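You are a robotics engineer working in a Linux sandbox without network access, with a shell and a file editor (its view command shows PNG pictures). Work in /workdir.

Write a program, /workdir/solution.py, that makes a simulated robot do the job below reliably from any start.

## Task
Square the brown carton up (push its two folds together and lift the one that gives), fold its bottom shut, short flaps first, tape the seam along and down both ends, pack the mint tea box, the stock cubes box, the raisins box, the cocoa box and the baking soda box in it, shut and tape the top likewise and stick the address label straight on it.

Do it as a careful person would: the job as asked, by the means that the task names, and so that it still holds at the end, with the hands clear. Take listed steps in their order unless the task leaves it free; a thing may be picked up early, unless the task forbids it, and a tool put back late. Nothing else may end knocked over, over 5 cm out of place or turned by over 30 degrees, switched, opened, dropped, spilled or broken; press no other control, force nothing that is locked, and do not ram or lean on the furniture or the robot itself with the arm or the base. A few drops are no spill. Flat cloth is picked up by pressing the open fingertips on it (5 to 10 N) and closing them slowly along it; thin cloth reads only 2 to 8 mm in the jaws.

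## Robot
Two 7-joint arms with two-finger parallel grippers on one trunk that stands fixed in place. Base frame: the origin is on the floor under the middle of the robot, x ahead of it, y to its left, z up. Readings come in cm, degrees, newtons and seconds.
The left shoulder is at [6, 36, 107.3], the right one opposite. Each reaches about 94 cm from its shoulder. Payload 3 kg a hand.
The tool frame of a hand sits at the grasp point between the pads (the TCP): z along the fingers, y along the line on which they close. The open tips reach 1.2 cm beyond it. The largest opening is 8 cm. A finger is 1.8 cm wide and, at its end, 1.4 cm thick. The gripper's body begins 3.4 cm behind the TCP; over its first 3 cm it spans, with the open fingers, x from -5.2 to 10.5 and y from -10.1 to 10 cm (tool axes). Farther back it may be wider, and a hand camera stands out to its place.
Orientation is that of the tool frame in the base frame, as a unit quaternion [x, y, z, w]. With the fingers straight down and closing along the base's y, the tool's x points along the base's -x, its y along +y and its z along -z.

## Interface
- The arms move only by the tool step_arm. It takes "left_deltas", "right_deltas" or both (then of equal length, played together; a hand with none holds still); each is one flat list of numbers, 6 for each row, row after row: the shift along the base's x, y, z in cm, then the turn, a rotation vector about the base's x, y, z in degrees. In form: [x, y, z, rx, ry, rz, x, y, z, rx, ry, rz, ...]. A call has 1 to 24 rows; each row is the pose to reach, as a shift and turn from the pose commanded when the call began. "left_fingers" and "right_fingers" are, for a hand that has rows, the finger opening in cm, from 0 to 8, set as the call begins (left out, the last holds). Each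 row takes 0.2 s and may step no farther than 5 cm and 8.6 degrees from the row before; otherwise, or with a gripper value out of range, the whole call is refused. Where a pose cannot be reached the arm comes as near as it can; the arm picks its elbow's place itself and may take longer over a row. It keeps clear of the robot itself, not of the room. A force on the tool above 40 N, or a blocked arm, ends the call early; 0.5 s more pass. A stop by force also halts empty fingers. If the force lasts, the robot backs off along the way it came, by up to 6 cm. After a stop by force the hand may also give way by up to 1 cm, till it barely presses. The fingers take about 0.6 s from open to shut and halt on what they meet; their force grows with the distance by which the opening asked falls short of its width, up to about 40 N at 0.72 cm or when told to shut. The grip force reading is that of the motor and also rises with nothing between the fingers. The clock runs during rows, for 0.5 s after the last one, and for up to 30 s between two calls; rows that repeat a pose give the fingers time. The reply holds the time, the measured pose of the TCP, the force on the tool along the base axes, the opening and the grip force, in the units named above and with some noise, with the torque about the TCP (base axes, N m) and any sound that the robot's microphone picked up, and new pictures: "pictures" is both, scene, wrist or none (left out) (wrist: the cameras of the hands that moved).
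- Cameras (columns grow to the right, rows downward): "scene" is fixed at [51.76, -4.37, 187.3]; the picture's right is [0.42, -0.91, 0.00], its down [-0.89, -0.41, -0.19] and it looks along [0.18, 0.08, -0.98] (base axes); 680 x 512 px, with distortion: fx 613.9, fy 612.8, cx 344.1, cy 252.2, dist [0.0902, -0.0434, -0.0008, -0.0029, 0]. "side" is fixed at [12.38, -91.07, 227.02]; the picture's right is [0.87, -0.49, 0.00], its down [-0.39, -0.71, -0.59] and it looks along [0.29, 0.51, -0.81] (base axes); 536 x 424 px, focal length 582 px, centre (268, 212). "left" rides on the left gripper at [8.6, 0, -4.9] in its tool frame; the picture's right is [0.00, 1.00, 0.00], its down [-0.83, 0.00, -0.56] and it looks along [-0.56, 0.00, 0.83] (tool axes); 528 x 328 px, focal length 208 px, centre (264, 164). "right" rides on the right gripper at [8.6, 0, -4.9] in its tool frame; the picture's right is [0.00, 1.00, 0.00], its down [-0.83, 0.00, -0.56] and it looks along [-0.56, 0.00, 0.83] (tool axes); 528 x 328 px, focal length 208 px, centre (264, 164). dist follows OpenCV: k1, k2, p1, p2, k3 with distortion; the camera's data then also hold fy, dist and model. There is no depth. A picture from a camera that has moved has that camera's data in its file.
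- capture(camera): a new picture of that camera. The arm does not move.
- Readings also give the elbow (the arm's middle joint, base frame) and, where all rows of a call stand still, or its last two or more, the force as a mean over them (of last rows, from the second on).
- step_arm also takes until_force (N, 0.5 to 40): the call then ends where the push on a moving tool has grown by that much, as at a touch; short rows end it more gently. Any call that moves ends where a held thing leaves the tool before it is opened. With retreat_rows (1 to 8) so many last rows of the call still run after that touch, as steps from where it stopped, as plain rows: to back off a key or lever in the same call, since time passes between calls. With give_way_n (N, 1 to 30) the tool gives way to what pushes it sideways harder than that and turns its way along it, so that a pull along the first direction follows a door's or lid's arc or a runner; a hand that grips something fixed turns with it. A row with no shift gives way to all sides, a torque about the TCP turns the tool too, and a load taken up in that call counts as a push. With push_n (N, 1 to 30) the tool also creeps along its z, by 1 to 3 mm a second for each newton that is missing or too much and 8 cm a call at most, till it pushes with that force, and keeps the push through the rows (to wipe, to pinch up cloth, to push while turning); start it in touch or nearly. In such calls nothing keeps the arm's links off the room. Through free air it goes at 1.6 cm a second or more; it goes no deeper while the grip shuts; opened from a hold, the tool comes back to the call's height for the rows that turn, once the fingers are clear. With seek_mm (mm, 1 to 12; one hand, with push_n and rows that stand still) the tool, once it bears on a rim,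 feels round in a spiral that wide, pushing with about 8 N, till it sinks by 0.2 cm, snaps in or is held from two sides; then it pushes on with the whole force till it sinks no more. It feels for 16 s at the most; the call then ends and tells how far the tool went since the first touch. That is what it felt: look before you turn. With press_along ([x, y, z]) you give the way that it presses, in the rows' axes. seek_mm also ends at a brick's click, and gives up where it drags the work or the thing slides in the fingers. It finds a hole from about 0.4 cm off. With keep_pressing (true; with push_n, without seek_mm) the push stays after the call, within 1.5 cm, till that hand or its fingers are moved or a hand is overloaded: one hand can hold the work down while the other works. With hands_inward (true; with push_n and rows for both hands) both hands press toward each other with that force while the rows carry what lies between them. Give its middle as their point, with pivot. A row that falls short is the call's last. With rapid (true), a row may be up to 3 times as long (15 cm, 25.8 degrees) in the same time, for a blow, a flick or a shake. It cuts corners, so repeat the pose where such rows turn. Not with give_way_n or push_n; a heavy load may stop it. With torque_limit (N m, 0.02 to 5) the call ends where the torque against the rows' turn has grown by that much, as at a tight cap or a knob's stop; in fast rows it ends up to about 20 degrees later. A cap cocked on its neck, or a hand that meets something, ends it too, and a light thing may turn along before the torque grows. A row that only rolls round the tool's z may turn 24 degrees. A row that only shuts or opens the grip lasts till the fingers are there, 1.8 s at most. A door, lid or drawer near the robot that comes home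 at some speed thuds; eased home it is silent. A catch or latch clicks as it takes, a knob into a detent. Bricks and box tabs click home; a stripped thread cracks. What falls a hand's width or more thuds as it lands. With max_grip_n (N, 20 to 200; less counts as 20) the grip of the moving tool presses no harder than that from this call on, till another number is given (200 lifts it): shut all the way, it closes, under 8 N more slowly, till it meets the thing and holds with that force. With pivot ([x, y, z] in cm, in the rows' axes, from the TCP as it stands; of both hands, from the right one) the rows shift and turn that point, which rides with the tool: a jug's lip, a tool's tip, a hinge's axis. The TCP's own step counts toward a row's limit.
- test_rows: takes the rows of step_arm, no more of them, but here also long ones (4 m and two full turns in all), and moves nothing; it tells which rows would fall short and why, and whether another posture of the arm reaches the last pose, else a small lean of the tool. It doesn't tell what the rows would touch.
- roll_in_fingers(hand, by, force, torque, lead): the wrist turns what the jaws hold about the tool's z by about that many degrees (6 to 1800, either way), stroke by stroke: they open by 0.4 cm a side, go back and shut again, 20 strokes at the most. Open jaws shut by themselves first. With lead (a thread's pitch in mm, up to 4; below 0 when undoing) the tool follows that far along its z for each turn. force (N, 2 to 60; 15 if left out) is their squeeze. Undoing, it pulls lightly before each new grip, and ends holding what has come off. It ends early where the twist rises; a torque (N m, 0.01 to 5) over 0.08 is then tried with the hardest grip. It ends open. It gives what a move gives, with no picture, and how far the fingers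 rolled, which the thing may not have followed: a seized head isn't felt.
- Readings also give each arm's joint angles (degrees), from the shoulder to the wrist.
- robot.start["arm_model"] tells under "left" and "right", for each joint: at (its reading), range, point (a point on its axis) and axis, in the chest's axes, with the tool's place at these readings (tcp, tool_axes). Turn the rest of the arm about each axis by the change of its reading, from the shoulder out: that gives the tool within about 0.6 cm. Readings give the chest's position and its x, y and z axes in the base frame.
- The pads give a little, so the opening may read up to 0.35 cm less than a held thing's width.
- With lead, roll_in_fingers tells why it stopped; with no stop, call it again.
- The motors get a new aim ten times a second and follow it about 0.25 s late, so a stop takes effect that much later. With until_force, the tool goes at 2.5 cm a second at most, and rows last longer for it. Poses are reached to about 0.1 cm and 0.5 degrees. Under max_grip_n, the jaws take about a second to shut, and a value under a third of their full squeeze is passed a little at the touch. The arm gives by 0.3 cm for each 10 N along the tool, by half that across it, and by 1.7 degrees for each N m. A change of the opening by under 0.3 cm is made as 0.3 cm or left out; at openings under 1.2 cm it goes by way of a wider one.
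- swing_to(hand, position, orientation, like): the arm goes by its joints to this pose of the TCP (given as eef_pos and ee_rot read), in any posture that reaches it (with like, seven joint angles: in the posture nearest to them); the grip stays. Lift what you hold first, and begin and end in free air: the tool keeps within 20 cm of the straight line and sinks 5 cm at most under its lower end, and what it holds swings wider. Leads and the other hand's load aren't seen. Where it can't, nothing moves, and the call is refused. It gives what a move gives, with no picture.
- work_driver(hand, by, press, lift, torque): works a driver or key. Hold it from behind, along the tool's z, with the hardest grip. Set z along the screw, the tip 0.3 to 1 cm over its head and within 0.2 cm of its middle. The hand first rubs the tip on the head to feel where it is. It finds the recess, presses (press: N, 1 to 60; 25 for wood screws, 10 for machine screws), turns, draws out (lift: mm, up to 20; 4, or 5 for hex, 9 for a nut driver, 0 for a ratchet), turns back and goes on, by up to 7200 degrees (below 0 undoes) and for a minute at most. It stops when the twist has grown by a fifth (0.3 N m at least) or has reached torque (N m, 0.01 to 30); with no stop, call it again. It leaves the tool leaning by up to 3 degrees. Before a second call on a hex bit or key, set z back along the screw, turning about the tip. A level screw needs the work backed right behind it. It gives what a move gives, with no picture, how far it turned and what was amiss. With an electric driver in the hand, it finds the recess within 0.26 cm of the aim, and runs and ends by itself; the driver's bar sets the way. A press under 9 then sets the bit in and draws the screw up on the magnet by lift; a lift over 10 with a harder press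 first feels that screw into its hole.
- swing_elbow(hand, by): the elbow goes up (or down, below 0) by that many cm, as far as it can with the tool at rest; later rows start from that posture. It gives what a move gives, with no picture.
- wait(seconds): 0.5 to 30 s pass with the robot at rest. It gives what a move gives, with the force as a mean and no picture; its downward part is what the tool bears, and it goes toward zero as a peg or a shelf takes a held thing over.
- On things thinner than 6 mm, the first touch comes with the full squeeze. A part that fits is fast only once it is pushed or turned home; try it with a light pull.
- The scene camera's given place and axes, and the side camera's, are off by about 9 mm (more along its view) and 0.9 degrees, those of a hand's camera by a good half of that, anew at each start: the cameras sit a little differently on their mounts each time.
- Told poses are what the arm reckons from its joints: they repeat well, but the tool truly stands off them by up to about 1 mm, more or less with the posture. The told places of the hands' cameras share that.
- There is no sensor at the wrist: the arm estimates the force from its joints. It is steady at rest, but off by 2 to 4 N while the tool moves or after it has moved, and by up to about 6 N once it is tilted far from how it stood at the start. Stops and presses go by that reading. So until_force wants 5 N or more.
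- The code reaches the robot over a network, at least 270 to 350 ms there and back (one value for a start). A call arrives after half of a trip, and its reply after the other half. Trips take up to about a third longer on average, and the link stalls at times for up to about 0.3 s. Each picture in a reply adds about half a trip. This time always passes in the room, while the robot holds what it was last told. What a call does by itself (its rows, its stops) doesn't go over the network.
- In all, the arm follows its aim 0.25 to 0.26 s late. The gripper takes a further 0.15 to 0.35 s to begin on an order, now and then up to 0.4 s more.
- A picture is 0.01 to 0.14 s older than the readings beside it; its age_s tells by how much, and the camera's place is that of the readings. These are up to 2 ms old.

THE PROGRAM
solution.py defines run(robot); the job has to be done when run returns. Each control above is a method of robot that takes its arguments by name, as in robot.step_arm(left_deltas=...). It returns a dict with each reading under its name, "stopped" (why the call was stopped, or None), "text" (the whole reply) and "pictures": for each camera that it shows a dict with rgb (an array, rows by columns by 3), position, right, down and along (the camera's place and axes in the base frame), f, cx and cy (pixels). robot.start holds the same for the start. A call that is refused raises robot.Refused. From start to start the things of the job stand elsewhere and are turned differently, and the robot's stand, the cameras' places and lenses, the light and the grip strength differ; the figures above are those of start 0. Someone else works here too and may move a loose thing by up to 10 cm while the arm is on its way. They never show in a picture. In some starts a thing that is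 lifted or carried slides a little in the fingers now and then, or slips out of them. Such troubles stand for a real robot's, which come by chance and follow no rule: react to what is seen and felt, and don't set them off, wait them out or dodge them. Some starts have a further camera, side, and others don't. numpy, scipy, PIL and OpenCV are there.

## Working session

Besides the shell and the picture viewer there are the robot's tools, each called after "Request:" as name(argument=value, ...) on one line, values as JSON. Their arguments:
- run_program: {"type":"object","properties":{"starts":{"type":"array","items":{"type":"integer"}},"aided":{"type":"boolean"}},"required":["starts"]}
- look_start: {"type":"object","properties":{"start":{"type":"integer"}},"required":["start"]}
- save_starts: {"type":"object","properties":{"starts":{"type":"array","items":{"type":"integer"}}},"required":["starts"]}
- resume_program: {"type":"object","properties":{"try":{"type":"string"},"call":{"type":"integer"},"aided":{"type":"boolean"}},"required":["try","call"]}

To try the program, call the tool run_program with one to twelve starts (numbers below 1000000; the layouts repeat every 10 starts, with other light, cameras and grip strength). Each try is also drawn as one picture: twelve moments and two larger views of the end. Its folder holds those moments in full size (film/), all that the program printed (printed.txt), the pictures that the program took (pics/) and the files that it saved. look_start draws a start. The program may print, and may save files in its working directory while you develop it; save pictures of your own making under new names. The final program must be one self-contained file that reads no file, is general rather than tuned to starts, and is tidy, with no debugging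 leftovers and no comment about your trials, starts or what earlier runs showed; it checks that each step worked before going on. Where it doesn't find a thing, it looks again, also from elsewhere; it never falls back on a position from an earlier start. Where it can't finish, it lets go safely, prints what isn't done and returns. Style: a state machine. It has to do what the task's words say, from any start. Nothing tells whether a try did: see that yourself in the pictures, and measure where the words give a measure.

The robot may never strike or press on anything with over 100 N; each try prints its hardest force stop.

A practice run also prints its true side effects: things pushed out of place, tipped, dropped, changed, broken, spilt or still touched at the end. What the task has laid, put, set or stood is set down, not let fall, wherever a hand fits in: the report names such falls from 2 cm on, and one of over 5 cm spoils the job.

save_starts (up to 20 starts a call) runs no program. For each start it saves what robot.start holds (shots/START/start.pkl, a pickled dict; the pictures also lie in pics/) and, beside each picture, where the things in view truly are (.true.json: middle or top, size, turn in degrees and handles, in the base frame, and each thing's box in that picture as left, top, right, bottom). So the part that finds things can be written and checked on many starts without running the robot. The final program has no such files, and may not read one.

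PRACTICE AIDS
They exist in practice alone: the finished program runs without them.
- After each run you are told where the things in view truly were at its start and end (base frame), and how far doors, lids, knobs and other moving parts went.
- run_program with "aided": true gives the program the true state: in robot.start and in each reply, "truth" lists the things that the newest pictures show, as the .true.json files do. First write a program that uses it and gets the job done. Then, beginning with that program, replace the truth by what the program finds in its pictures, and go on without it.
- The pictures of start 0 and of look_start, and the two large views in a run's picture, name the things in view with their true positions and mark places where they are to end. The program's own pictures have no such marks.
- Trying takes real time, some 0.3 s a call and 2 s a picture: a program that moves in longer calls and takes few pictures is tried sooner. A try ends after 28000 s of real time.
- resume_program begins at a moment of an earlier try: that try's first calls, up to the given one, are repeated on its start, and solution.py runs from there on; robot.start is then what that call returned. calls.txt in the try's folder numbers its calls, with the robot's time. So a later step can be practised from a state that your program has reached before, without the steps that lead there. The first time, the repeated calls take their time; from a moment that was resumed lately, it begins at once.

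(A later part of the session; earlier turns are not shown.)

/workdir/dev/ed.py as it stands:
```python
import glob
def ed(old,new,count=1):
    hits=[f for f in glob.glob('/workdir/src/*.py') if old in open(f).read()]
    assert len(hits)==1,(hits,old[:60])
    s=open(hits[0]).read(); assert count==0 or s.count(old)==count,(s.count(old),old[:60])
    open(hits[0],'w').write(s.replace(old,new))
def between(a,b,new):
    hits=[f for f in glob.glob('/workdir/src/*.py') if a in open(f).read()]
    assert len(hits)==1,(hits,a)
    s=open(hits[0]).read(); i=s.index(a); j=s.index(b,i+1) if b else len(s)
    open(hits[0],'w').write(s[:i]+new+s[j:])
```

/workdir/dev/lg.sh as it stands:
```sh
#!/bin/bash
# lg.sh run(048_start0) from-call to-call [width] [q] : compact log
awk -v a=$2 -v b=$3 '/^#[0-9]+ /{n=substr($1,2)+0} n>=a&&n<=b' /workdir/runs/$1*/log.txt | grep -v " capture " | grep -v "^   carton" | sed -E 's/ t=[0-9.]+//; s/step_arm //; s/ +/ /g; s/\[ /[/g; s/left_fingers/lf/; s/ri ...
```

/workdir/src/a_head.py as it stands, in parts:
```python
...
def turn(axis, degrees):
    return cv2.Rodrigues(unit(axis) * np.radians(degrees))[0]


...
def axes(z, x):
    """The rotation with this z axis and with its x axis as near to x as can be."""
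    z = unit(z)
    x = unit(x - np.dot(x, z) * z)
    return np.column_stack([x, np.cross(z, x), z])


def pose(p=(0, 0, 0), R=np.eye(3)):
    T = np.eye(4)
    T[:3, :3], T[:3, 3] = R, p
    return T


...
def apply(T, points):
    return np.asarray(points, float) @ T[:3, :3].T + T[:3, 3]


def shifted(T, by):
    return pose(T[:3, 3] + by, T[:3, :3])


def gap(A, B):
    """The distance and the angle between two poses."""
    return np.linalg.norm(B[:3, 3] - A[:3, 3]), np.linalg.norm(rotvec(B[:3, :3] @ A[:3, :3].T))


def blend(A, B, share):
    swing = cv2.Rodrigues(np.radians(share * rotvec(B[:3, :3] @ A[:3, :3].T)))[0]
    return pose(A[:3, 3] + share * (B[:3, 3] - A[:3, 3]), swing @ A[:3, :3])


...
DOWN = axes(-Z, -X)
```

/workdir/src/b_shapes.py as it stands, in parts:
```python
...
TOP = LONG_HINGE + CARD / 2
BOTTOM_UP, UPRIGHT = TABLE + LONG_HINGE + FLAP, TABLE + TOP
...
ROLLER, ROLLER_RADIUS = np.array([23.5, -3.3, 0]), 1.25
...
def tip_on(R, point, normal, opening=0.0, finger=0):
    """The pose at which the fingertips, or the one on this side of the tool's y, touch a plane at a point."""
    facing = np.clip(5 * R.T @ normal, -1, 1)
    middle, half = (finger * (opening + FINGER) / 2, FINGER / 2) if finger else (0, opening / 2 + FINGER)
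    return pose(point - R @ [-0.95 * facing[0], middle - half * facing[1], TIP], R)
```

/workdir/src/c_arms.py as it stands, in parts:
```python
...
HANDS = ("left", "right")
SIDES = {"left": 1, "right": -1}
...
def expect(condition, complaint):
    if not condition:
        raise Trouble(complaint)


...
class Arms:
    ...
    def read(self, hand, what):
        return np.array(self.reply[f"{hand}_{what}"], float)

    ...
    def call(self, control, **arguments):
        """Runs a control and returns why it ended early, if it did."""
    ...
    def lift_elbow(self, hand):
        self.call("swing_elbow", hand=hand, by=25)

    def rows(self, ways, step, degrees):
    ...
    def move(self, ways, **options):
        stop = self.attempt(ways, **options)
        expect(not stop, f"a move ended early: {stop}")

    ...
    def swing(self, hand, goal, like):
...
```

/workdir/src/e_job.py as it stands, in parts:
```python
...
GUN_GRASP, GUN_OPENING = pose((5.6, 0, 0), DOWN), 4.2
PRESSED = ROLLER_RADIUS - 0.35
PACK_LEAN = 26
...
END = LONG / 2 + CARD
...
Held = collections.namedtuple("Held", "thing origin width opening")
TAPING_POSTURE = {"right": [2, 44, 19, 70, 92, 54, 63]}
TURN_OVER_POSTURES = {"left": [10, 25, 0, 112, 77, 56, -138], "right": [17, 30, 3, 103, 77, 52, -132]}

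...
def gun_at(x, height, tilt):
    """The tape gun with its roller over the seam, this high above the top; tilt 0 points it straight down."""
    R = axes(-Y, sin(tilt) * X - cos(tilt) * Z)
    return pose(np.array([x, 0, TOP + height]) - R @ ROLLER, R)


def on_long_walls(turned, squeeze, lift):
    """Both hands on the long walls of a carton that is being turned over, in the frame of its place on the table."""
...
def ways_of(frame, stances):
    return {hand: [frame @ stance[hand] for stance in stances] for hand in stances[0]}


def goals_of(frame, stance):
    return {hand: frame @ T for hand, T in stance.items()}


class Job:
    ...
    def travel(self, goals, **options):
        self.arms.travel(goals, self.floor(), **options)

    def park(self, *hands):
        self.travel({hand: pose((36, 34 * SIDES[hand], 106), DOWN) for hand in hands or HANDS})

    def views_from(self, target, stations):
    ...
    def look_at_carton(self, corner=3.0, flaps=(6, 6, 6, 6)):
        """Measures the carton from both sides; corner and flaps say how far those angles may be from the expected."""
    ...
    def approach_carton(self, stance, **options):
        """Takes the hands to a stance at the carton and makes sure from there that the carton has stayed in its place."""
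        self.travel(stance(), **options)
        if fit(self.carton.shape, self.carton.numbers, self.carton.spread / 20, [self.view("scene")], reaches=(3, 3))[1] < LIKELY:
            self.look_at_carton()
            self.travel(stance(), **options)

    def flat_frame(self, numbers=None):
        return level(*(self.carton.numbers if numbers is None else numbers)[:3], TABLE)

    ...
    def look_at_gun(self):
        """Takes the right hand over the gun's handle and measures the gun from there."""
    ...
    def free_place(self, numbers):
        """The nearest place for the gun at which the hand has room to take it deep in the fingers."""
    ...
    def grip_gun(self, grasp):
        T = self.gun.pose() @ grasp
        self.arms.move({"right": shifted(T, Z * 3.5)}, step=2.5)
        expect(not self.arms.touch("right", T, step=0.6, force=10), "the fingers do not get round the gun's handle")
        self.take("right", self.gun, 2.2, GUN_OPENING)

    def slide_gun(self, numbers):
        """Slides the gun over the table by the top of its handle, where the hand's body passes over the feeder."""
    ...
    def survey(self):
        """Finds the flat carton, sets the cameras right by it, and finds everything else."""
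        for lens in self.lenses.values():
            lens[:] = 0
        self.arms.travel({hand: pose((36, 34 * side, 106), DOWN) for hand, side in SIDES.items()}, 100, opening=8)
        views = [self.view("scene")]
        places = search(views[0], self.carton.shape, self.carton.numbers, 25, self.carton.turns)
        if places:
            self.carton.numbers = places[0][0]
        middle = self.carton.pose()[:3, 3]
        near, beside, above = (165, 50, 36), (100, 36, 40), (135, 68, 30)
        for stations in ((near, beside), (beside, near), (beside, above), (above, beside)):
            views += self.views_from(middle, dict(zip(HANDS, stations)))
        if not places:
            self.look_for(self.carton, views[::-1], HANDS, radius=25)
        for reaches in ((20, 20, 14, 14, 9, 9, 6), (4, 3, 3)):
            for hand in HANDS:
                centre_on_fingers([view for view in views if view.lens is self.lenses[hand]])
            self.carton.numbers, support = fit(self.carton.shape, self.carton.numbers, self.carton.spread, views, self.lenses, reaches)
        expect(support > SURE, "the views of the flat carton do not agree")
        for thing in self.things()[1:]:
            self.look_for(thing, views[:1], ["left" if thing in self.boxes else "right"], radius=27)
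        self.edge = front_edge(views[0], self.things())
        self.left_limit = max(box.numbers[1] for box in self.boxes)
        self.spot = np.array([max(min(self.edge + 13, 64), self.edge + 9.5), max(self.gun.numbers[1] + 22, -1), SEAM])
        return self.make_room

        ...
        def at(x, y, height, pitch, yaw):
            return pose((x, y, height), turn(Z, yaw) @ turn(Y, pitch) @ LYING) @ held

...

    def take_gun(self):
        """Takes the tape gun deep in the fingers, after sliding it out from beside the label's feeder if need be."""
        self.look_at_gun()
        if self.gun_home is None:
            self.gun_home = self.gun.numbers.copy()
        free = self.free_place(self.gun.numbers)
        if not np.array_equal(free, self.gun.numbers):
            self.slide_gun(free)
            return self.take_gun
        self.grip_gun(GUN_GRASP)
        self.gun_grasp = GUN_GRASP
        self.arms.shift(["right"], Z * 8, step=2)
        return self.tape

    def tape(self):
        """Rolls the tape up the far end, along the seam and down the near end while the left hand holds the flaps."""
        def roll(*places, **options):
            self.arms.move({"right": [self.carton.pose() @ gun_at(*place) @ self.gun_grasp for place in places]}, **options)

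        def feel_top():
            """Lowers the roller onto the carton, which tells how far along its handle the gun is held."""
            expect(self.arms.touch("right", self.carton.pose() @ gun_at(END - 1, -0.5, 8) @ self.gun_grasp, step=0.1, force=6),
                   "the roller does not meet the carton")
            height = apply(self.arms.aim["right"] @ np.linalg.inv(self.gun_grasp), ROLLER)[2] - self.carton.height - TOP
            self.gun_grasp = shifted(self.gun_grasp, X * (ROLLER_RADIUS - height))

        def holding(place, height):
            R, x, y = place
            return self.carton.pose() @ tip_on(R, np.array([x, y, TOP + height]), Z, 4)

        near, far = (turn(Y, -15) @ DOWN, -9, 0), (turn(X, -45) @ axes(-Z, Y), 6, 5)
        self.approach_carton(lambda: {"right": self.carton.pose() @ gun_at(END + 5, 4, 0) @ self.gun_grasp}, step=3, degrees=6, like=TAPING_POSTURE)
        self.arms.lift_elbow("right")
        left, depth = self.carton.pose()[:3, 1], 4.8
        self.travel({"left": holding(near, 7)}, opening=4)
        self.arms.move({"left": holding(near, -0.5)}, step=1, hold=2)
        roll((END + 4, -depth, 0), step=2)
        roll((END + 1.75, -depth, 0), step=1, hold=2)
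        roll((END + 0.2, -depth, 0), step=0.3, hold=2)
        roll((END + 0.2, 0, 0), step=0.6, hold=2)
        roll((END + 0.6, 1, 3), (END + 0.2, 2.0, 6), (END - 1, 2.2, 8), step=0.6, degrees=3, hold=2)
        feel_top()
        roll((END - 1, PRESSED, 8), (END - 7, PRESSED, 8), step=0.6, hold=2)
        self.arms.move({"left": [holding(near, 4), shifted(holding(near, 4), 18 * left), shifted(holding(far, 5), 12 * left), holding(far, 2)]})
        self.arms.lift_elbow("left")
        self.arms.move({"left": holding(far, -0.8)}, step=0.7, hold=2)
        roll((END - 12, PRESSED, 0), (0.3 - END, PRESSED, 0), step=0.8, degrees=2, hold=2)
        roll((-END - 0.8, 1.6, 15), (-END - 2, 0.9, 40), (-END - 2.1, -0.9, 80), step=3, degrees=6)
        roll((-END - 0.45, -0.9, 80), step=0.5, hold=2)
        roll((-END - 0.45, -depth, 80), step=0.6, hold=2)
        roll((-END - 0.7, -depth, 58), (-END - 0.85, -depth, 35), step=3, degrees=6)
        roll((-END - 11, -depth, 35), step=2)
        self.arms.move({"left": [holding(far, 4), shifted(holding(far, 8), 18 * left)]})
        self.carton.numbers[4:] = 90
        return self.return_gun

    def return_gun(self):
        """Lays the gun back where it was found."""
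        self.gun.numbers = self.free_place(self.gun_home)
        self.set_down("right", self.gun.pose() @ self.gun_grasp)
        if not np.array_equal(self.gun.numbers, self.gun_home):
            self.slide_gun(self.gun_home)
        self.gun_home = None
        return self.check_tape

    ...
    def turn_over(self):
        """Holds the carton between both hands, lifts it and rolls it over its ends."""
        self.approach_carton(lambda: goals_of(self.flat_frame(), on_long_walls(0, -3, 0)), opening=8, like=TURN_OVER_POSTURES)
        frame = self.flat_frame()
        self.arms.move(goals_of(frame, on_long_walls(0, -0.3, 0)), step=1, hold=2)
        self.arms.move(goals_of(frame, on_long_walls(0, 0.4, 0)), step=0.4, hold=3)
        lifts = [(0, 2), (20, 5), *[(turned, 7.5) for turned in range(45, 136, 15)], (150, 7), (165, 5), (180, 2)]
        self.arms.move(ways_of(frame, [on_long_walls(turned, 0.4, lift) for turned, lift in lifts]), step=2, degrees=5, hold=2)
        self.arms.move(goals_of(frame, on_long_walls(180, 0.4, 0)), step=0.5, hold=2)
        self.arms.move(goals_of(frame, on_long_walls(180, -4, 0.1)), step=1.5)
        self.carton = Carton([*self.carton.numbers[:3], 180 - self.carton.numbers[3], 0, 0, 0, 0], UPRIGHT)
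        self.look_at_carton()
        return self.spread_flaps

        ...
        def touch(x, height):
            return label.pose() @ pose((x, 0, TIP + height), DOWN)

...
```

View /workdir/v/a.png

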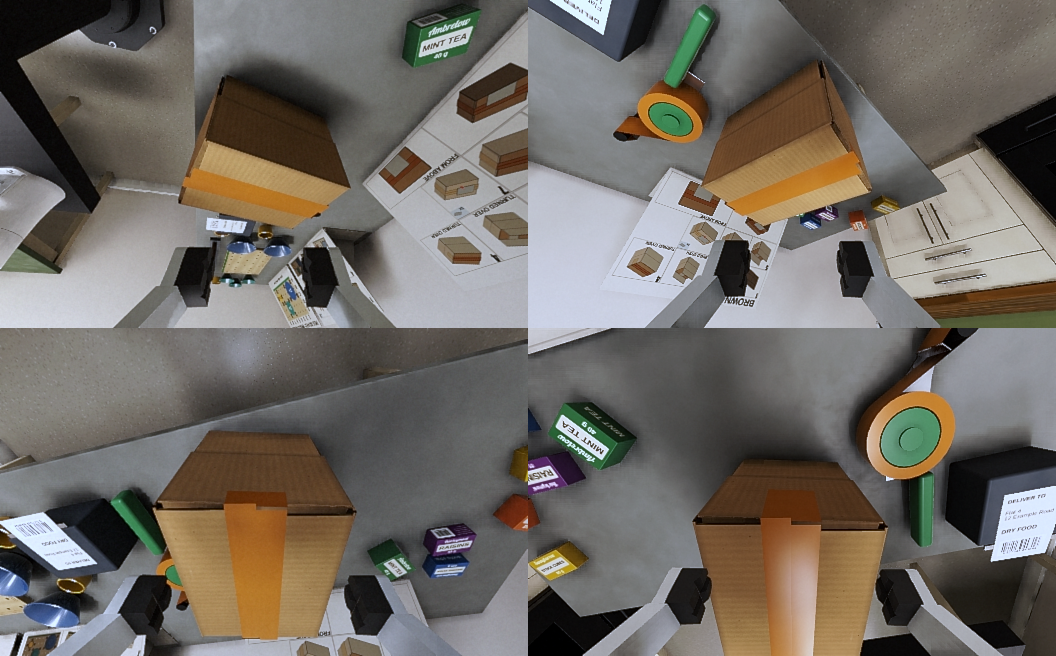

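```bash
cd /workdir/dev; cat > e31.py <<'E'
from ed import *
between('''    def tape(self):''','''    def return_gun''','''    def tape(self):
        """Rolls the tape up the far end, along the seam and down the near end while the left hand holds the carton."""
        def gun(*place):
            return self.carton.pose() @ gun_at(*place) @ self.gun_grasp

        def roll(*places, **options):
            self.arms.move({"right": [gun(*place) for place in places]}, **options)

        def feel(*place):
            """Moves the roller toward a place until it meets the carton; returns where it is then."""
            expect(self.arms.touch("right", gun(*place), step=0.1, force=6), "the roller does not meet the carton")
            return apply(np.linalg.inv(self.carton.pose()) @ self.arms.aim["right"] @ np.linalg.inv(self.gun_grasp), ROLLER)

        def holding(place, height, aside=0):
            R, x, y = place
            return self.carton.pose() @ tip_on(R, np.array([x, y + aside, TOP + height]), Z, 4)

        near, beside, middle = (turn(Y, -15) @ DOWN, -9, 0), (turn(X, -45) @ axes(-Z, Y), 6, 5), (DOWN, 3, 0)
        self.approach_carton(lambda: {"right": gun(END + 5, 4, 0)}, step=3, degrees=6, like=TAPING_POSTURE)
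        self.arms.lift_elbow("right")
        self.travel({"left": holding(near, 7)}, opening=4)
        self.arms.move({"left": holding(near, -0.5)}, step=1, hold=2)

        roll((END + 4, -TAIL, 0), step=2)
        roll((END + 1.75, -TAIL, 0), step=1, hold=2)
        roll((END + 0.2, -TAIL, 0), step=0.3, hold=2)
        roll((END + 0.2, 0, 0), step=0.6, hold=2)
        roll((END + 0.6, 1, 3), (END + 0.2, 2.0, 6), (END - 1, 2.2, 8), step=0.6, degrees=3, hold=2)

        self.gun_grasp = shifted(self.gun_grasp, X * (TOP + ROLLER_RADIUS - feel(END - 1, -0.5, 8)[2]))
        top = ROLLER_RADIUS - PRESS
        roll((END - 1, top, 8), (END - 7, top, 8), step=0.6, hold=2)
        self.arms.move({"left": [holding(near, 4), holding(near, 4, 18), holding(beside, 5, 12), holding(beside, 2)]})
        self.arms.lift_elbow("left")
        self.arms.move({"left": holding(beside, -0.8)}, step=0.7, hold=2)
        roll((END - 12, top, 0), (0.3 - END, top, 0), step=0.8, degrees=2, hold=2)
        roll((-END - 0.8, 1.6, 15), (-END - 2, 0.9, 40), (-END - 2.3, -0.9, 80), step=3, degrees=6)

        self.arms.move({"left": [holding(beside, 4), holding(middle, 4), holding(middle, 1)]}, opening=6.5)
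        self.arms.move({"left": holding(middle, -0.6)}, step=0.7, hold=2)
        wall = feel(0.7 - END, -0.9, 80)[0]
        roll((wall + PRESS, -0.9, 80), (wall + PRESS, -TAIL, 80), step=0.5, hold=2)
        roll((wall + 0.2, -TAIL, 58), (wall + 0.1, -TAIL, 35), step=3, degrees=6)
        roll((-END - 11, -TAIL, 35), step=2)
        self.arms.move({"left": [holding(middle, 5), holding(middle, 8, 22)]})
        self.carton.numbers[4:] = 90
        return self.return_gun

''')
ed('PRESSED = ROLLER_RADIUS - 0.35','PRESS, TAIL = 0.35, 4.9')
E
python3 e31.py; ./build.py resume=048_start2:142 stop=turn_over; sed -i 's/| ( case/| sed -E "s\/ o=[0-9.]+\/\/g; s\/\\\\.0 \\\\]\/.0]\/g" | ( case/' lg.sh; cat lg.sh | tail -1 | cut -c300-700
```

```text
/workdir/runs/048_start2/state_142_take_gun.pkl
 on the tool changed.*/TOUCH/; s/out of reach, approached as far as the arm can/OOR/; s/the commanded pose.*//; s/ n=[0-9]+//g; s/\. /.0 /g; s/\(1 is at the shoulder\)//' | sed -E "s/ o=[0-9.]+//g; s/\\.0 \\]/.0]/g" | ( case "$5" in q) sed -E 's/ M=\[[^]]*\]//g';; m) sed -E 's/ q=\[[^]]*\]//g';; *) sed -E 's/ [qM]=\[[^]]*\]//g';; esac ) | cut -c1-${4:-220}
```

Request:
resume_program(try="runs/048_start2", call=142, aided=true)

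```text
start 2: the program ran to its end; ended at 1148 s after 339 calls; force stops 0; side effects: none; picture: runs/051_start2/film.png
truly, at the start (base frame, cm): brown carton middle [67.9, -2.0, 74.2], turned -70.0 degrees; mint tea box middle [75.6, 26.7, 76.0], turned -86.0 degrees; brown carton inside top [63.7, -3.5, 81.8], turned -70.0 degrees; stock cubes box middle [63.5, 16.4, 75.3], turned -5.0 degrees; raisins box middle [65.0, 30.9, 75.6], turned 44.0 degrees; cocoa box middle [92.5, 30.8, 76.0], turned 11.0 degrees; baking soda box middle [88.5, 19.9, 75.5], turned 106.0 degrees; address label middle [65.4, -49.0, 81.5], turned -90.0 degrees; brown carton back bottom flap middle [64.6, -19.1, 75.1], turned to 0.0 degrees (shut 90.0, open 0.0); brown carton back wall middle [73.0, -16.1, 75.1], turned to 178.0 degrees (shut 90.0, open 0.0); brown carton front bottom flap middle [59.5, -5.0, 74.2], turned to 0.0 degrees (shut 90.0, open 0.0); brown carton left bottom flap middle [58.7, -1.6, 74.8], turned to 0.0 degrees (shut 90.0, open 0.0); green tape gun middle [78.1, -33.3, 76.9], turned -2.0 degrees; label feeder middle [68.0, -49.0, 77.7], turned -90.0 degrees; brown carton left wall middle [66.7, 1.3, 74.8], turned to 2.0 degrees (shut 90.0, open 0.0); brown carton back top flap middle [81.3, -13.0, 75.1], turned to 0.0 degrees (shut 90.0, open 0.0)
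truly, at the end (base frame, cm): brown carton middle [70.2, 5.1, 86.6], turned 170.0 degrees; mint tea box middle [75.6, 26.7, 76.0], turned -86.0 degrees; brown carton inside top [68.8, -2.5, 91.1], turned 170.0 degrees; stock cubes box middle [64.3, 22.8, 75.3], turned 180.0 degrees; raisins box middle [65.0, 30.9, 75.6], turned 44.0 degrees; cocoa box middle [92.5, 30.8, 76.0], turned 11.0 degrees; baking soda box middle [88.5, 19.9, 75.5], turned 106.0 degrees; address label middle [65.4, -49.0, 81.5], turned -90.0 degrees; brown carton back wall middle [66.8, -9.9, 86.6], turned to 92.6 degrees (shut 90.0, open 0.0); brown carton right bottom flap middle [61.2, -1.2, 91.2], turned to 91.9 degrees (shut 90.0, open 0.0); brown carton right wall middle [57.5, -0.4, 86.6], turned to 87.4 degrees (shut 90.0, open 0.0); brown carton back bottom flap middle [67.5, -6.2, 91.7], turned to 90.3 degrees (shut 90.0, open 0.0)
truly, parts that move: brown carton back bottom flap turns from 90 (shut) to 0 (open) degrees: 0 at the start, -2.4 to 90.4 on the way, 90.3 at the end; brown carton back wall turns from 90 (shut) to 0 (open) degrees: 178 at the start, 45 to 178 on the way, 92.6 at the end; brown carton front bottom flap turns from 90 (shut) to 0 (open) degrees: 0 at the start, -1.5 to 90.4 on the way, 90.4 at the end; brown carton left bottom flap turns from 90 (shut) to 0 (open) degrees: 0 at the start, 0 to 155.8 on the way, 93.8 at the end; brown carton left wall turns from 90 (shut) to 0 (open) degrees: 2 at the start, 2 to 135 on the way, 87.4 at the end; brown carton back top flap turns from 90 (shut) to 0 (open) degrees: 0 at the start, 0 to 1.4 on the way, 1.3 at the end; brown carton left top flap turns from 90 (shut) to 0 (open) degrees: 0 at the start, 0 to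 0 on the way, 0 at the end; brown carton front top flap turns from 90 (shut) to 0 (open) degrees: 0 at the start, 0 to 0.6 on the way, 0.4 at the end
check_tape: tape is missing
check_tape: tape is missing
check_tape: tape is missing
tape: a move ended early: out of reach
tape: a move ended early: out of reach
tape: a move ended early: out of reach
tape: a move ended early: out of reach
Giving up: too many tries
Not done: tape its bottom; pack the boxes; fold its top shut; tape its top; stick the label on
```

```bash
cd /workdir/dev; ./lg.sh 051 148 178 160 q
```

```text
#148 |r p=[77.4 -35.0 78.6] F=[-0.6 0.6 -0.7] q=[-8, 52, 11, 84, -12, 46, 8] 
#149 rf=4.2 |r p=[77.4 -35.0 78.6] F=[-0.7 0.9 -0.8] q=[-8, 52, 11, 84, -12, 46, 8] 
#150 |r p=[77.4 -35.1 83.5] F=[-1.3 0.4 -1.6] q=[-8, 46, 11, 86, -11, 49, 8] 
== take_gun
#151 rf=4.2 |r p=[77.4 -35.0 89.1] F=[0.1 0.0 -0.7] q=[-8, 41, 11, 86, -9, 54, 7] 
 fit tape gun 1 views [71.8 -34.8 -1.1] -> [71.8 -34.9 -0.9] 0.75
#153 |r p=[77.5 -35.1 80.5] F=[0.0 0.3 -0.9] q=[-7, 50, 10, 85, -10, 47, 7] 
#154 until_force=10 |r p=[77.5 -35.2 77.0] F=[-0.1 0.7 -0.8] q=[-8, 54, 10, 83, -12, 44, 8] 
#155 rf=0.0 |r p=[77.5 -35.2 77.0] F=[-0.1 1.4 -0.2] q=[-8, 54, 10, 83, -12, 45, 8] 
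#156 |r p=[77.4 -35.2 85.0] F=[0.3 -0.3 -5.3] q=[-8, 45, 11, 85, -10, 51, 7] 
== tape
#157 |r p=[82.0 -17.6 115.8] F=[-1.2 -0.8 -4.4] q=[-14, 33, 26, 76, 48, 56, 53] 
#158 |r p=[84.5 -7.8 114.0] F=[-1.4 -0.4 -3.2] q=[-16, 48, 41, 72, 76, 49, 64] 
 fit carton 1 views [65.7 -1.7 -17.8 87.4 50.9 94.8 51.5 94.1] -> [65.8 -1.8 -17.9 87.4 50.9 94.8 51.5 94.1] 1.00
#160 swing_elbow hand=right by=25 |r p=[84.4 -7.8 114.0] F=[-0.6 -0.4 -4.5] q=[-1, 42, 17, 72, 93, 59, 63] right hand OOR: row 1
#161 lf=4.0 |l p=[57.8 0.9 100.3] F=[0.4 -0.9 0.0] q=[7, 13, 28, 119, -17, 36, 29] 
#162 |l p=[57.8 0.9 93.2] F=[1.6 0.3 11.0] q=[10, 20, 24, 121, -25, 28, 35] 
#163 |r p=[83.4 -7.6 105.0] F=[-0.8 -1.4 -4.2] q=[-2, 47, 18, 76, 95, 60, 54] 
#164 |r p=[81.3 -6.9 105.0] F=[-0.4 -0.7 -4.6] q=[-3, 43, 19, 83, 97, 59, 50] 
#165 |r p=[80.1 -6.6 105.0] F=[5.2 -2.0 -4.4] q=[-4, 41, 20, 86, 99, 59, 47] heard: rip
#166 |r p=[79.9 -6.6 110.0] F=[1.7 -1.6 -2.8] q=[-2, 36, 18, 86, 99, 59, 52] heard: rip, rip
#167 |r p=[76.3 -5.3 112.4] F=[-1.0 -1.5 -3.4] q=[-3, 29, 20, 94, 101, 58, 44] 
#168 until_force=6 |r p=[76.3 -5.3 111.0] F=[-0.9 -0.6 0.8] q=[-3, 30, 20, 95, 102, 58, 43] stopped in row 18 TOUCH
#169 |r p=[70.7 -3.4 111.0] F=[1.7 -1.2 4.8] q=[-4, 22, 22, 106, 108, 58, 37] heard: rip, rip
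#170 |l p=[73.1 1.4 95.9] F=[-1.3 -0.7 -0.4] q=[-14, 58, 50, 74, 5, 60, -92] 
#171 swing_elbow hand=left by=25 |l p=[73.1 1.4 95.9] F=[-0.5 -0.5 -0.4] q=[7, 47, 17, 73, 37, 66, -106] left hand OOR: row 1
#172 |l p=[73.2 1.4 93.3] F=[1.1 0.0 5.1] q=[7, 49, 17, 73, 37, 64, -108] 
#173 |r p=[58.4 0.5 110.8] F=[2.2 -0.3 5.7] q=[-2, 6, 27, 128, 121, 58, 37] heard: rip, rip, rip
#174 |r p=[36.7 7.5 97.2] F=[0.5 -0.3 -3.5] q=[8, 6, 38, 152, 151, 68, -72] 
#175 lf=6.5 |l p=[68.7 -2.7 94.5] F=[0.5 -0.6 0.4] q=[42, 42, -15, 77, 11, 62, 8] 
#176 |l p=[68.7 -2.6 93.1] F=[0.8 0.0 5.5] q=[42, 42, -14, 78, 11, 60, 8] 
#177 until_force=6 |r p=[37.8 7.2 97.2] F=[-0.2 -0.8 -4.6] q=[7, 7, 37, 151, 150, 68, -72] heard: rip ; stopped in row 15 TOUCH
#178 |r p=[38.2 7.0 93.3] F=[-0.7 -1.0 -3.3] q=[8, 16, 35, 149, 147, 70, -78] 
```

```bash
cd /workdir/dev; grep -m2 "swing_elbow" /workdir/runs/051*/log.txt | cut -c150-500; grep -h -o "the commanded pose[^;]*" /workdir/runs/0[45]*/log.txt | sort | uniq -c; grep -h "out of reach" /workdir/runs/05*/log.txt | grep -v swing_elbow | cut -c1-400 | head -3
```

```text
3] right hand out of reach, approached as far as the arm can: row 1
ft hand out of reach, approached as far as the arm can: row 1
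      7 the commanded pose is now the measured one
     55 the commanded pose now lies on the row's line, as far along as the tool got
#370 step_arm left_fingers=6.5 t=841.9 |l n=16 p=[72.3 -1.9 97.7] F=[ 1.2 -0.1  0.3] M=[-0.12, 0.16, -0.04] o=6.5 q=[164, -81, -89, 73, -80, 82, 24] left hand out of reach, approached as far as the arm can: row 13 (row 13: joint 1 at its end (1 is at the shoulder); short by 0.6 cm and 8.0 degrees)
!! a move ended early: out of reach
#405 step_arm left_fingers=6.5 t=937.4 |l n=16 p=[72.4 -1.9 97.5] F=[ 2.3 -1.  -0.1] M=[0.01, 0.15, -0.02] o=6.5 q=[164, -79, -91, 73, -77, 80, 23] left hand out of reach, approached as far as the arm can: row 13 (row 13: joint 1 at its end (1 is at the shoulder); short by 0.7 cm and 9.0 degrees)
```

```bash
cd /workdir/dev; awk '/^#[0-9]+ /{n=substr($1,2)+0} n>=170&&n<=372' /workdir/runs/051*/log.txt | grep -E "\|l |^==" | sed -E 's/^(#[0-9]+) (step_arm|swing_elbow|swing_to|wait).*\|l n=[0-9]+ (p=\[[^]]*\])[^|]* (q=\[[^]]*\]).*/\1 \2 \3 \4/; s/step_arm //' | awk '{printf "%s ; ", $0} NR%3==0{print ""}' | cut -c1-230 | head -24
```

```text
#170 p=[73.1  1.4 95.9] q=[-14, 58, 50, 74, 5, 60, -92] ; #171 swing_elbow p=[73.1  1.4 95.9] q=[7, 47, 17, 73, 37, 66, -106] ; #172 p=[73.2  1.4 93.3] q=[7, 49, 17, 73, 37, 64, -108] ; 
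#175 p=[68.7 -2.7 94.5] q=[42, 42, -15, 77, 11, 62, 8] ; #176 p=[68.7 -2.6 93.1] q=[42, 42, -14, 78, 11, 60, 8] ; #181 p=[ 75.4  18.2 101.7] q=[27, 34, -17, 80, 10, 67, -9] ; 
== return_gun ; == check_tape ; #193 p=[ 62.2  15.3 108. ] q=[24, 5, -7, 113, 15, 56, -68] ; 
#198 p=[54.7  1.9 99.8] q=[38, 12, -3, 114, 0, 54, 19] ; #200 p=[ 36.   34.1 106. ] q=[21, -48, -16, 160, -13, 67, 15] ; #203 p=[ 36.  34. 106.] q=[21, -48, -16, 161, -13, 67, 15] ; 
#204 p=[ 62.5  14.9 108.1] q=[47, 6, -30, 112, 18, 56, -69] ; == take_gun ; == take_gun ; 
== tape ; #226 p=[ 58.4   0.5 100.3] q=[66, 14, -33, 117, 5, 36, 16] ; #227 p=[58.4  0.5 93.2] q=[63, 22, -28, 120, 10, 27, 12] ; 
#235 p=[73.8  1.5 95.7] q=[20, 47, -3, 70, 51, 71, -110] ; #236 swing_elbow p=[73.8  1.5 95.7] q=[20, 47, -3, 70, 51, 71, -110] ; #237 p=[73.8  1.5 93.3] q=[19, 49, -3, 71, 52, 70, -112] ; 
#240 p=[69.3 -2.8 94.5] q=[52, 47, -30, 74, 24, 66, 4] ; #241 p=[69.4 -2.8 93. ] q=[53, 48, -32, 74, 26, 65, 3] ; #246 p=[ 75.7  18.3 101.7] q=[40, 38, -36, 78, 23, 70, -14] ; 
== return_gun ; == check_tape ; #258 p=[ 62.5  15.  108. ] q=[43, 6, -27, 113, 17, 56, -69] ; 
#263 p=[55.8  1.2 99.9] q=[60, 16, -27, 110, 8, 56, 15] ; #265 p=[ 36.1  34.  106. ] q=[37, -52, -30, 160, -25, 71, 26] ; #268 p=[ 36.   34.1 106. ] q=[36, -53, -30, 160, -25, 71, 26] ; 
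#269 p=[ 63.3  14.5 108. ] q=[78, 16, -66, 109, 30, 61, -75] ; == take_gun ; == take_gun ; 
== tape ; #291 p=[ 59.5   0.1 100.2] q=[98, 36, -70, 112, 41, 46, -6] ; #292 p=[59.6  0.1 93.2] q=[92, 40, -61, 114, 48, 39, -10] ; 
#300 p=[74.9  1.5 95.8] q=[34, 52, -28, 66, 68, 80, -112] ; #301 swing_elbow p=[74.8  1.4 95.8] q=[29, 50, -20, 67, 63, 77, -111] ; #302 p=[74.9  1.4 93.3] q=[29, 52, -19, 67, 63, 75, -113] ; 
#305 p=[70.7 -2.8 94.6] q=[57, 54, -43, 67, 36, 72, 1] ; #306 p=[70.7 -2.8 93.1] q=[57, 55, -43, 68, 36, 70, 0] ; #311 p=[ 76.3  18.4 101.8] q=[46, 44, -47, 74, 32, 74, -17] ; 
== return_gun ; == check_tape ; #323 p=[ 63.3  14.5 108. ] q=[57, 9, -41, 111, 21, 57, -69] ; 
#328 p=[56.7  0.4 99.8] q=[76, 22, -46, 108, 18, 58, 10] ; #330 p=[ 36.1  34.  105.9] q=[48, -59, -39, 159, -34, 76, 34] ; #333 p=[ 36.  34. 106.] q=[48, -59, -39, 158, -33, 76, 34] ; 
#334 p=[ 63.5  14.  108. ] q=[126, -37, -95, 109, -31, 60, -33] ; == take_gun ; == take_gun ; 
== tape ; #356 p=[ 60.3  -0.5 100.4] q=[159, -32, -117, 109, -46, 50, 50] ; #357 p=[60.3 -0.6 93.3] q=[158, -44, -116, 110, -63, 49, 59] ; 
#365 p=[75.6  1.2 95.8] q=[157, -86, -94, 67, -43, 66, -69] ; #366 swing_elbow p=[75.5  1.2 95.8] q=[163, -66, -120, 70, -8, 58, -83] ; #367 p=[75.5  1.2 93.4] q=[163, -68, -121, 70, -9, 57, -84] ; 
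#370 p=[72.3 -1.9 97.7] q=[164, -81, -89, 73, -80, 82, 24] ; #371 p=[72.2 32.  97.6] q=[120, -84, -84, 98, -77, 85, 5] ; 
```

```bash
cd /workdir/dev; cat > e32.py <<'E'
from ed import *
ed('''        self.call("swing_elbow", hand=hand, by=25)
''','''        self.move({hand: self.aim[hand]})
        if self.call("swing_elbow", hand=hand, by=25):
            self.aim[hand] = self.at(hand)
''')
ed('''        self.travel({hand: pose((36, 34 * SIDES[hand], 106), DOWN) for hand in hands or HANDS})
''','''        """Takes hands out of the way, and their arms back to an easy posture if they have drifted from it."""
        self.travel({hand: PARKED[hand] for hand in hands or HANDS})
        for hand in hands or HANDS:
            if hand not in self.held and np.abs(self.arms.read(hand, "joint angles") - PARKED_POSTURE).max() > 22:
                self.arms.swing(hand, PARKED[hand], PARKED_POSTURE)
''')
ed('''self.arms.travel({hand: pose((36, 34 * side, 106), DOWN) for hand, side in SIDES.items()}, 100, opening=8)''','''self.arms.travel(PARKED, 100, opening=8)''')
ed('''TAPING_POSTURE =''','''PARKED = {hand: pose((36, 34 * side, 106), DOWN) for hand, side in SIDES.items()}
PARKED_POSTURE = [0, -46, 0, 161, 0, 66, 0]
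TAPING_POSTURE =''')
between('''    def take_gun(self):''','''        self.grip_gun(GUN_GRASP)''','''    def take_gun(self):
        """Takes the tape gun deep in the fingers, after sliding it out from beside the label's feeder if need be."""
        self.bring_carton_back()
        self.park()
        self.look_at_gun()
        if self.gun_home is None:
            self.gun_home = self.gun.numbers.copy()
        for _ in range(2):
            free = self.free_place(self.gun.numbers)
            if not np.array_equal(free, self.gun.numbers):
                self.slide_gun(free)
                self.look_at_gun()
''')
ed('''    def flat_frame(self''','''    def take_carton(self):
        """Presses both hands on the standing carton's long walls; returns how far on_long_walls has turned for that."""
        turned = 180 * (self.carton.height == UPRIGHT)
        self.approach_carton(lambda: goals_of(self.flat_frame(), on_long_walls(turned, -3, 0.1)), opening=8, like=HOLDING_POSTURES[turned])
        self.arms.move(goals_of(self.flat_frame(), on_long_walls(turned, -0.3, 0)), step=1, hold=2)
        self.arms.move(goals_of(self.flat_frame(), on_long_walls(turned, 0.4, 0)), step=0.4, hold=3)
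        return turned

    def bring_carton_back(self):
        """Slides the standing carton back to its spot if it has left it."""
        if np.max(np.divide(gap(self.flat_frame(), self.flat_frame(self.spot)), (2.5, 7))) > 1:
            turned = self.take_carton()
            self.arms.move(ways_of(np.eye(4), [goals_of(blend(self.flat_frame(), self.flat_frame(self.spot), share), on_long_walls(turned, 0.4, 0.1))
                                               for share in np.linspace(0, 1, 6)]), step=1, degrees=2, hold=2)
            self.carton.numbers[:3] = self.spot
            self.arms.move(goals_of(self.flat_frame(), on_long_walls(turned, -4, 0.1)), step=1.5)
            self.look_at_carton()

    def flat_frame(self''')
between('''        self.approach_carton(lambda: goals_of(self.flat_frame(), on_long_walls(0, -3, 0))''','''        lifts =''','''        self.bring_carton_back()
        self.take_carton()
        frame = self.flat_frame()
''')
ed('''TURN_OVER_POSTURES = {"left": [10, 25, 0, 112, 77, 56, -138], "right": [17, 30, 3, 103, 77, 52, -132]}''','''HOLDING_POSTURES = {0: {"left": [10, 25, 0, 112, 77, 56, -138], "right": [17, 30, 3, 103, 77, 52, -132]}, 180: None}''')
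ed('holding(middle, 1)]}, opening=6.5)','holding(middle, 1)]}, opening=6.5, hold=1)')
E
python3 e32.py; awk '/^== turn_over/{f=1} /^== spread/{f=0} f' /workdir/runs/048_start8/log.txt | grep -E "step_arm|swing" | sed -E 's/ F=\[[^]]*\] M=\[[^]]*\]//g; s/ t=[0-9.]+//' | cut -c1-250
```

```text
#143 step_arm left_fingers=8.0 right_fingers=8.0 |l n=19 p=[68.8 11.7 85.2] o=8.02 q=[-15, 50, 31, 93, 38, 56, -123] |r n=19 p=[ 62.5 -12.2  85. ] o=7.98 q=[-50, 66, 63, 128, -15, 4, -74] 
#145 step_arm  |l n=5 p=[68.1  9.1 85. ] o=8.02 q=[-14, 49, 32, 94, 38, 54, -122] |r n=5 p=[63.1 -9.6 85. ] o=7.98 q=[-46, 66, 62, 125, -14, 3, -72] 
#146 step_arm  |l n=5 p=[68.1  8.8 85.1] o=8.02 q=[-14, 49, 32, 94, 38, 53, -122] |r n=5 p=[63.4 -9.2 85. ] o=7.98 q=[-45, 66, 62, 124, -14, 3, -72] 
#147 step_arm  |l n=24 p=[67.9  8.6 90.4] o=8.02 q=[-16, 58, 30, 84, 61, 84, -43] |r n=24 p=[63.4 -9.  90.4] o=8.02 q=[-57, 88, 76, 121, 40, 19, -46] 
#148 step_arm  |l n=24 p=[68.1  8.9 82.7] o=8.02 q=[-1, 50, 15, 91, 57, 63, 47] |r n=24 p=[63.4 -9.2 82.6] o=8.02 q=[-34, 56, 57, 117, 69, 15, 38] 
#149 step_arm  |l n=2 p=[68.1  8.9 82.7] o=8.02 q=[-1, 50, 15, 91, 57, 63, 47] |r n=2 p=[63.4 -9.2 82.6] o=8.02 q=[-34, 56, 57, 117, 69, 15, 38] 
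#150 step_arm  |l n=6 p=[68.1  8.8 80.8] o=8.02 q=[-1, 52, 15, 89, 57, 63, 46] |r n=6 p=[63.4 -9.3 80.7] o=7.98 q=[-33, 58, 56, 115, 69, 15, 36] 
#151 step_arm  |l n=3 p=[69.  12.7 80.7] o=8.02 q=[-3, 53, 13, 88, 55, 66, 46] |r n=3 p=[ 62.2 -13.1  80.8] o=7.98 q=[-39, 56, 56, 120, 68, 18, 35] 
#152 step_arm  |l n=24 p=[62.4 15.7 98. ] o=8.02 q=[-3, 13, 20, 119, 22, 45, -49] |r n=24 p=[ 55.  -12.6  97.9] o=7.98 q=[-48, 2, 72, 138, 22, 26, -14] 
#153 step_arm  |l n=4 p=[ 61.1  16.3 100.6] o=8.02 q=[-3, 8, 21, 122, 12, 45, -66] |r n=4 p=[ 53.5 -12.5 100.6] o=7.98 q=[-46, -10, 72, 136, 23, 37, -36] 
```

```bash
cd /workdir/dev; cat > e33.py <<'E'
from ed import *
between('HOLDING_POSTURES = {','\n','HOLDING_POSTURE = [14, 28, 0, 108, 77, 54, -135]')
ed('''        self.approach_carton(lambda: goals_of(self.flat_frame(), on_long_walls(turned, -3, 0.1)), opening=8, like=HOLDING_POSTURES[turned])
''','''        like = dict.fromkeys(HANDS, HOLDING_POSTURE + turned * np.eye(7)[6])
        self.park()
        self.approach_carton(lambda: goals_of(self.flat_frame(), on_long_walls(turned, -3, 0.1)), opening=8, like=like)
        for hand in HANDS:
            self.arms.lift_elbow(hand)
''')
E
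python3 e33.py; ./build.py
```

```text
(no output)
```

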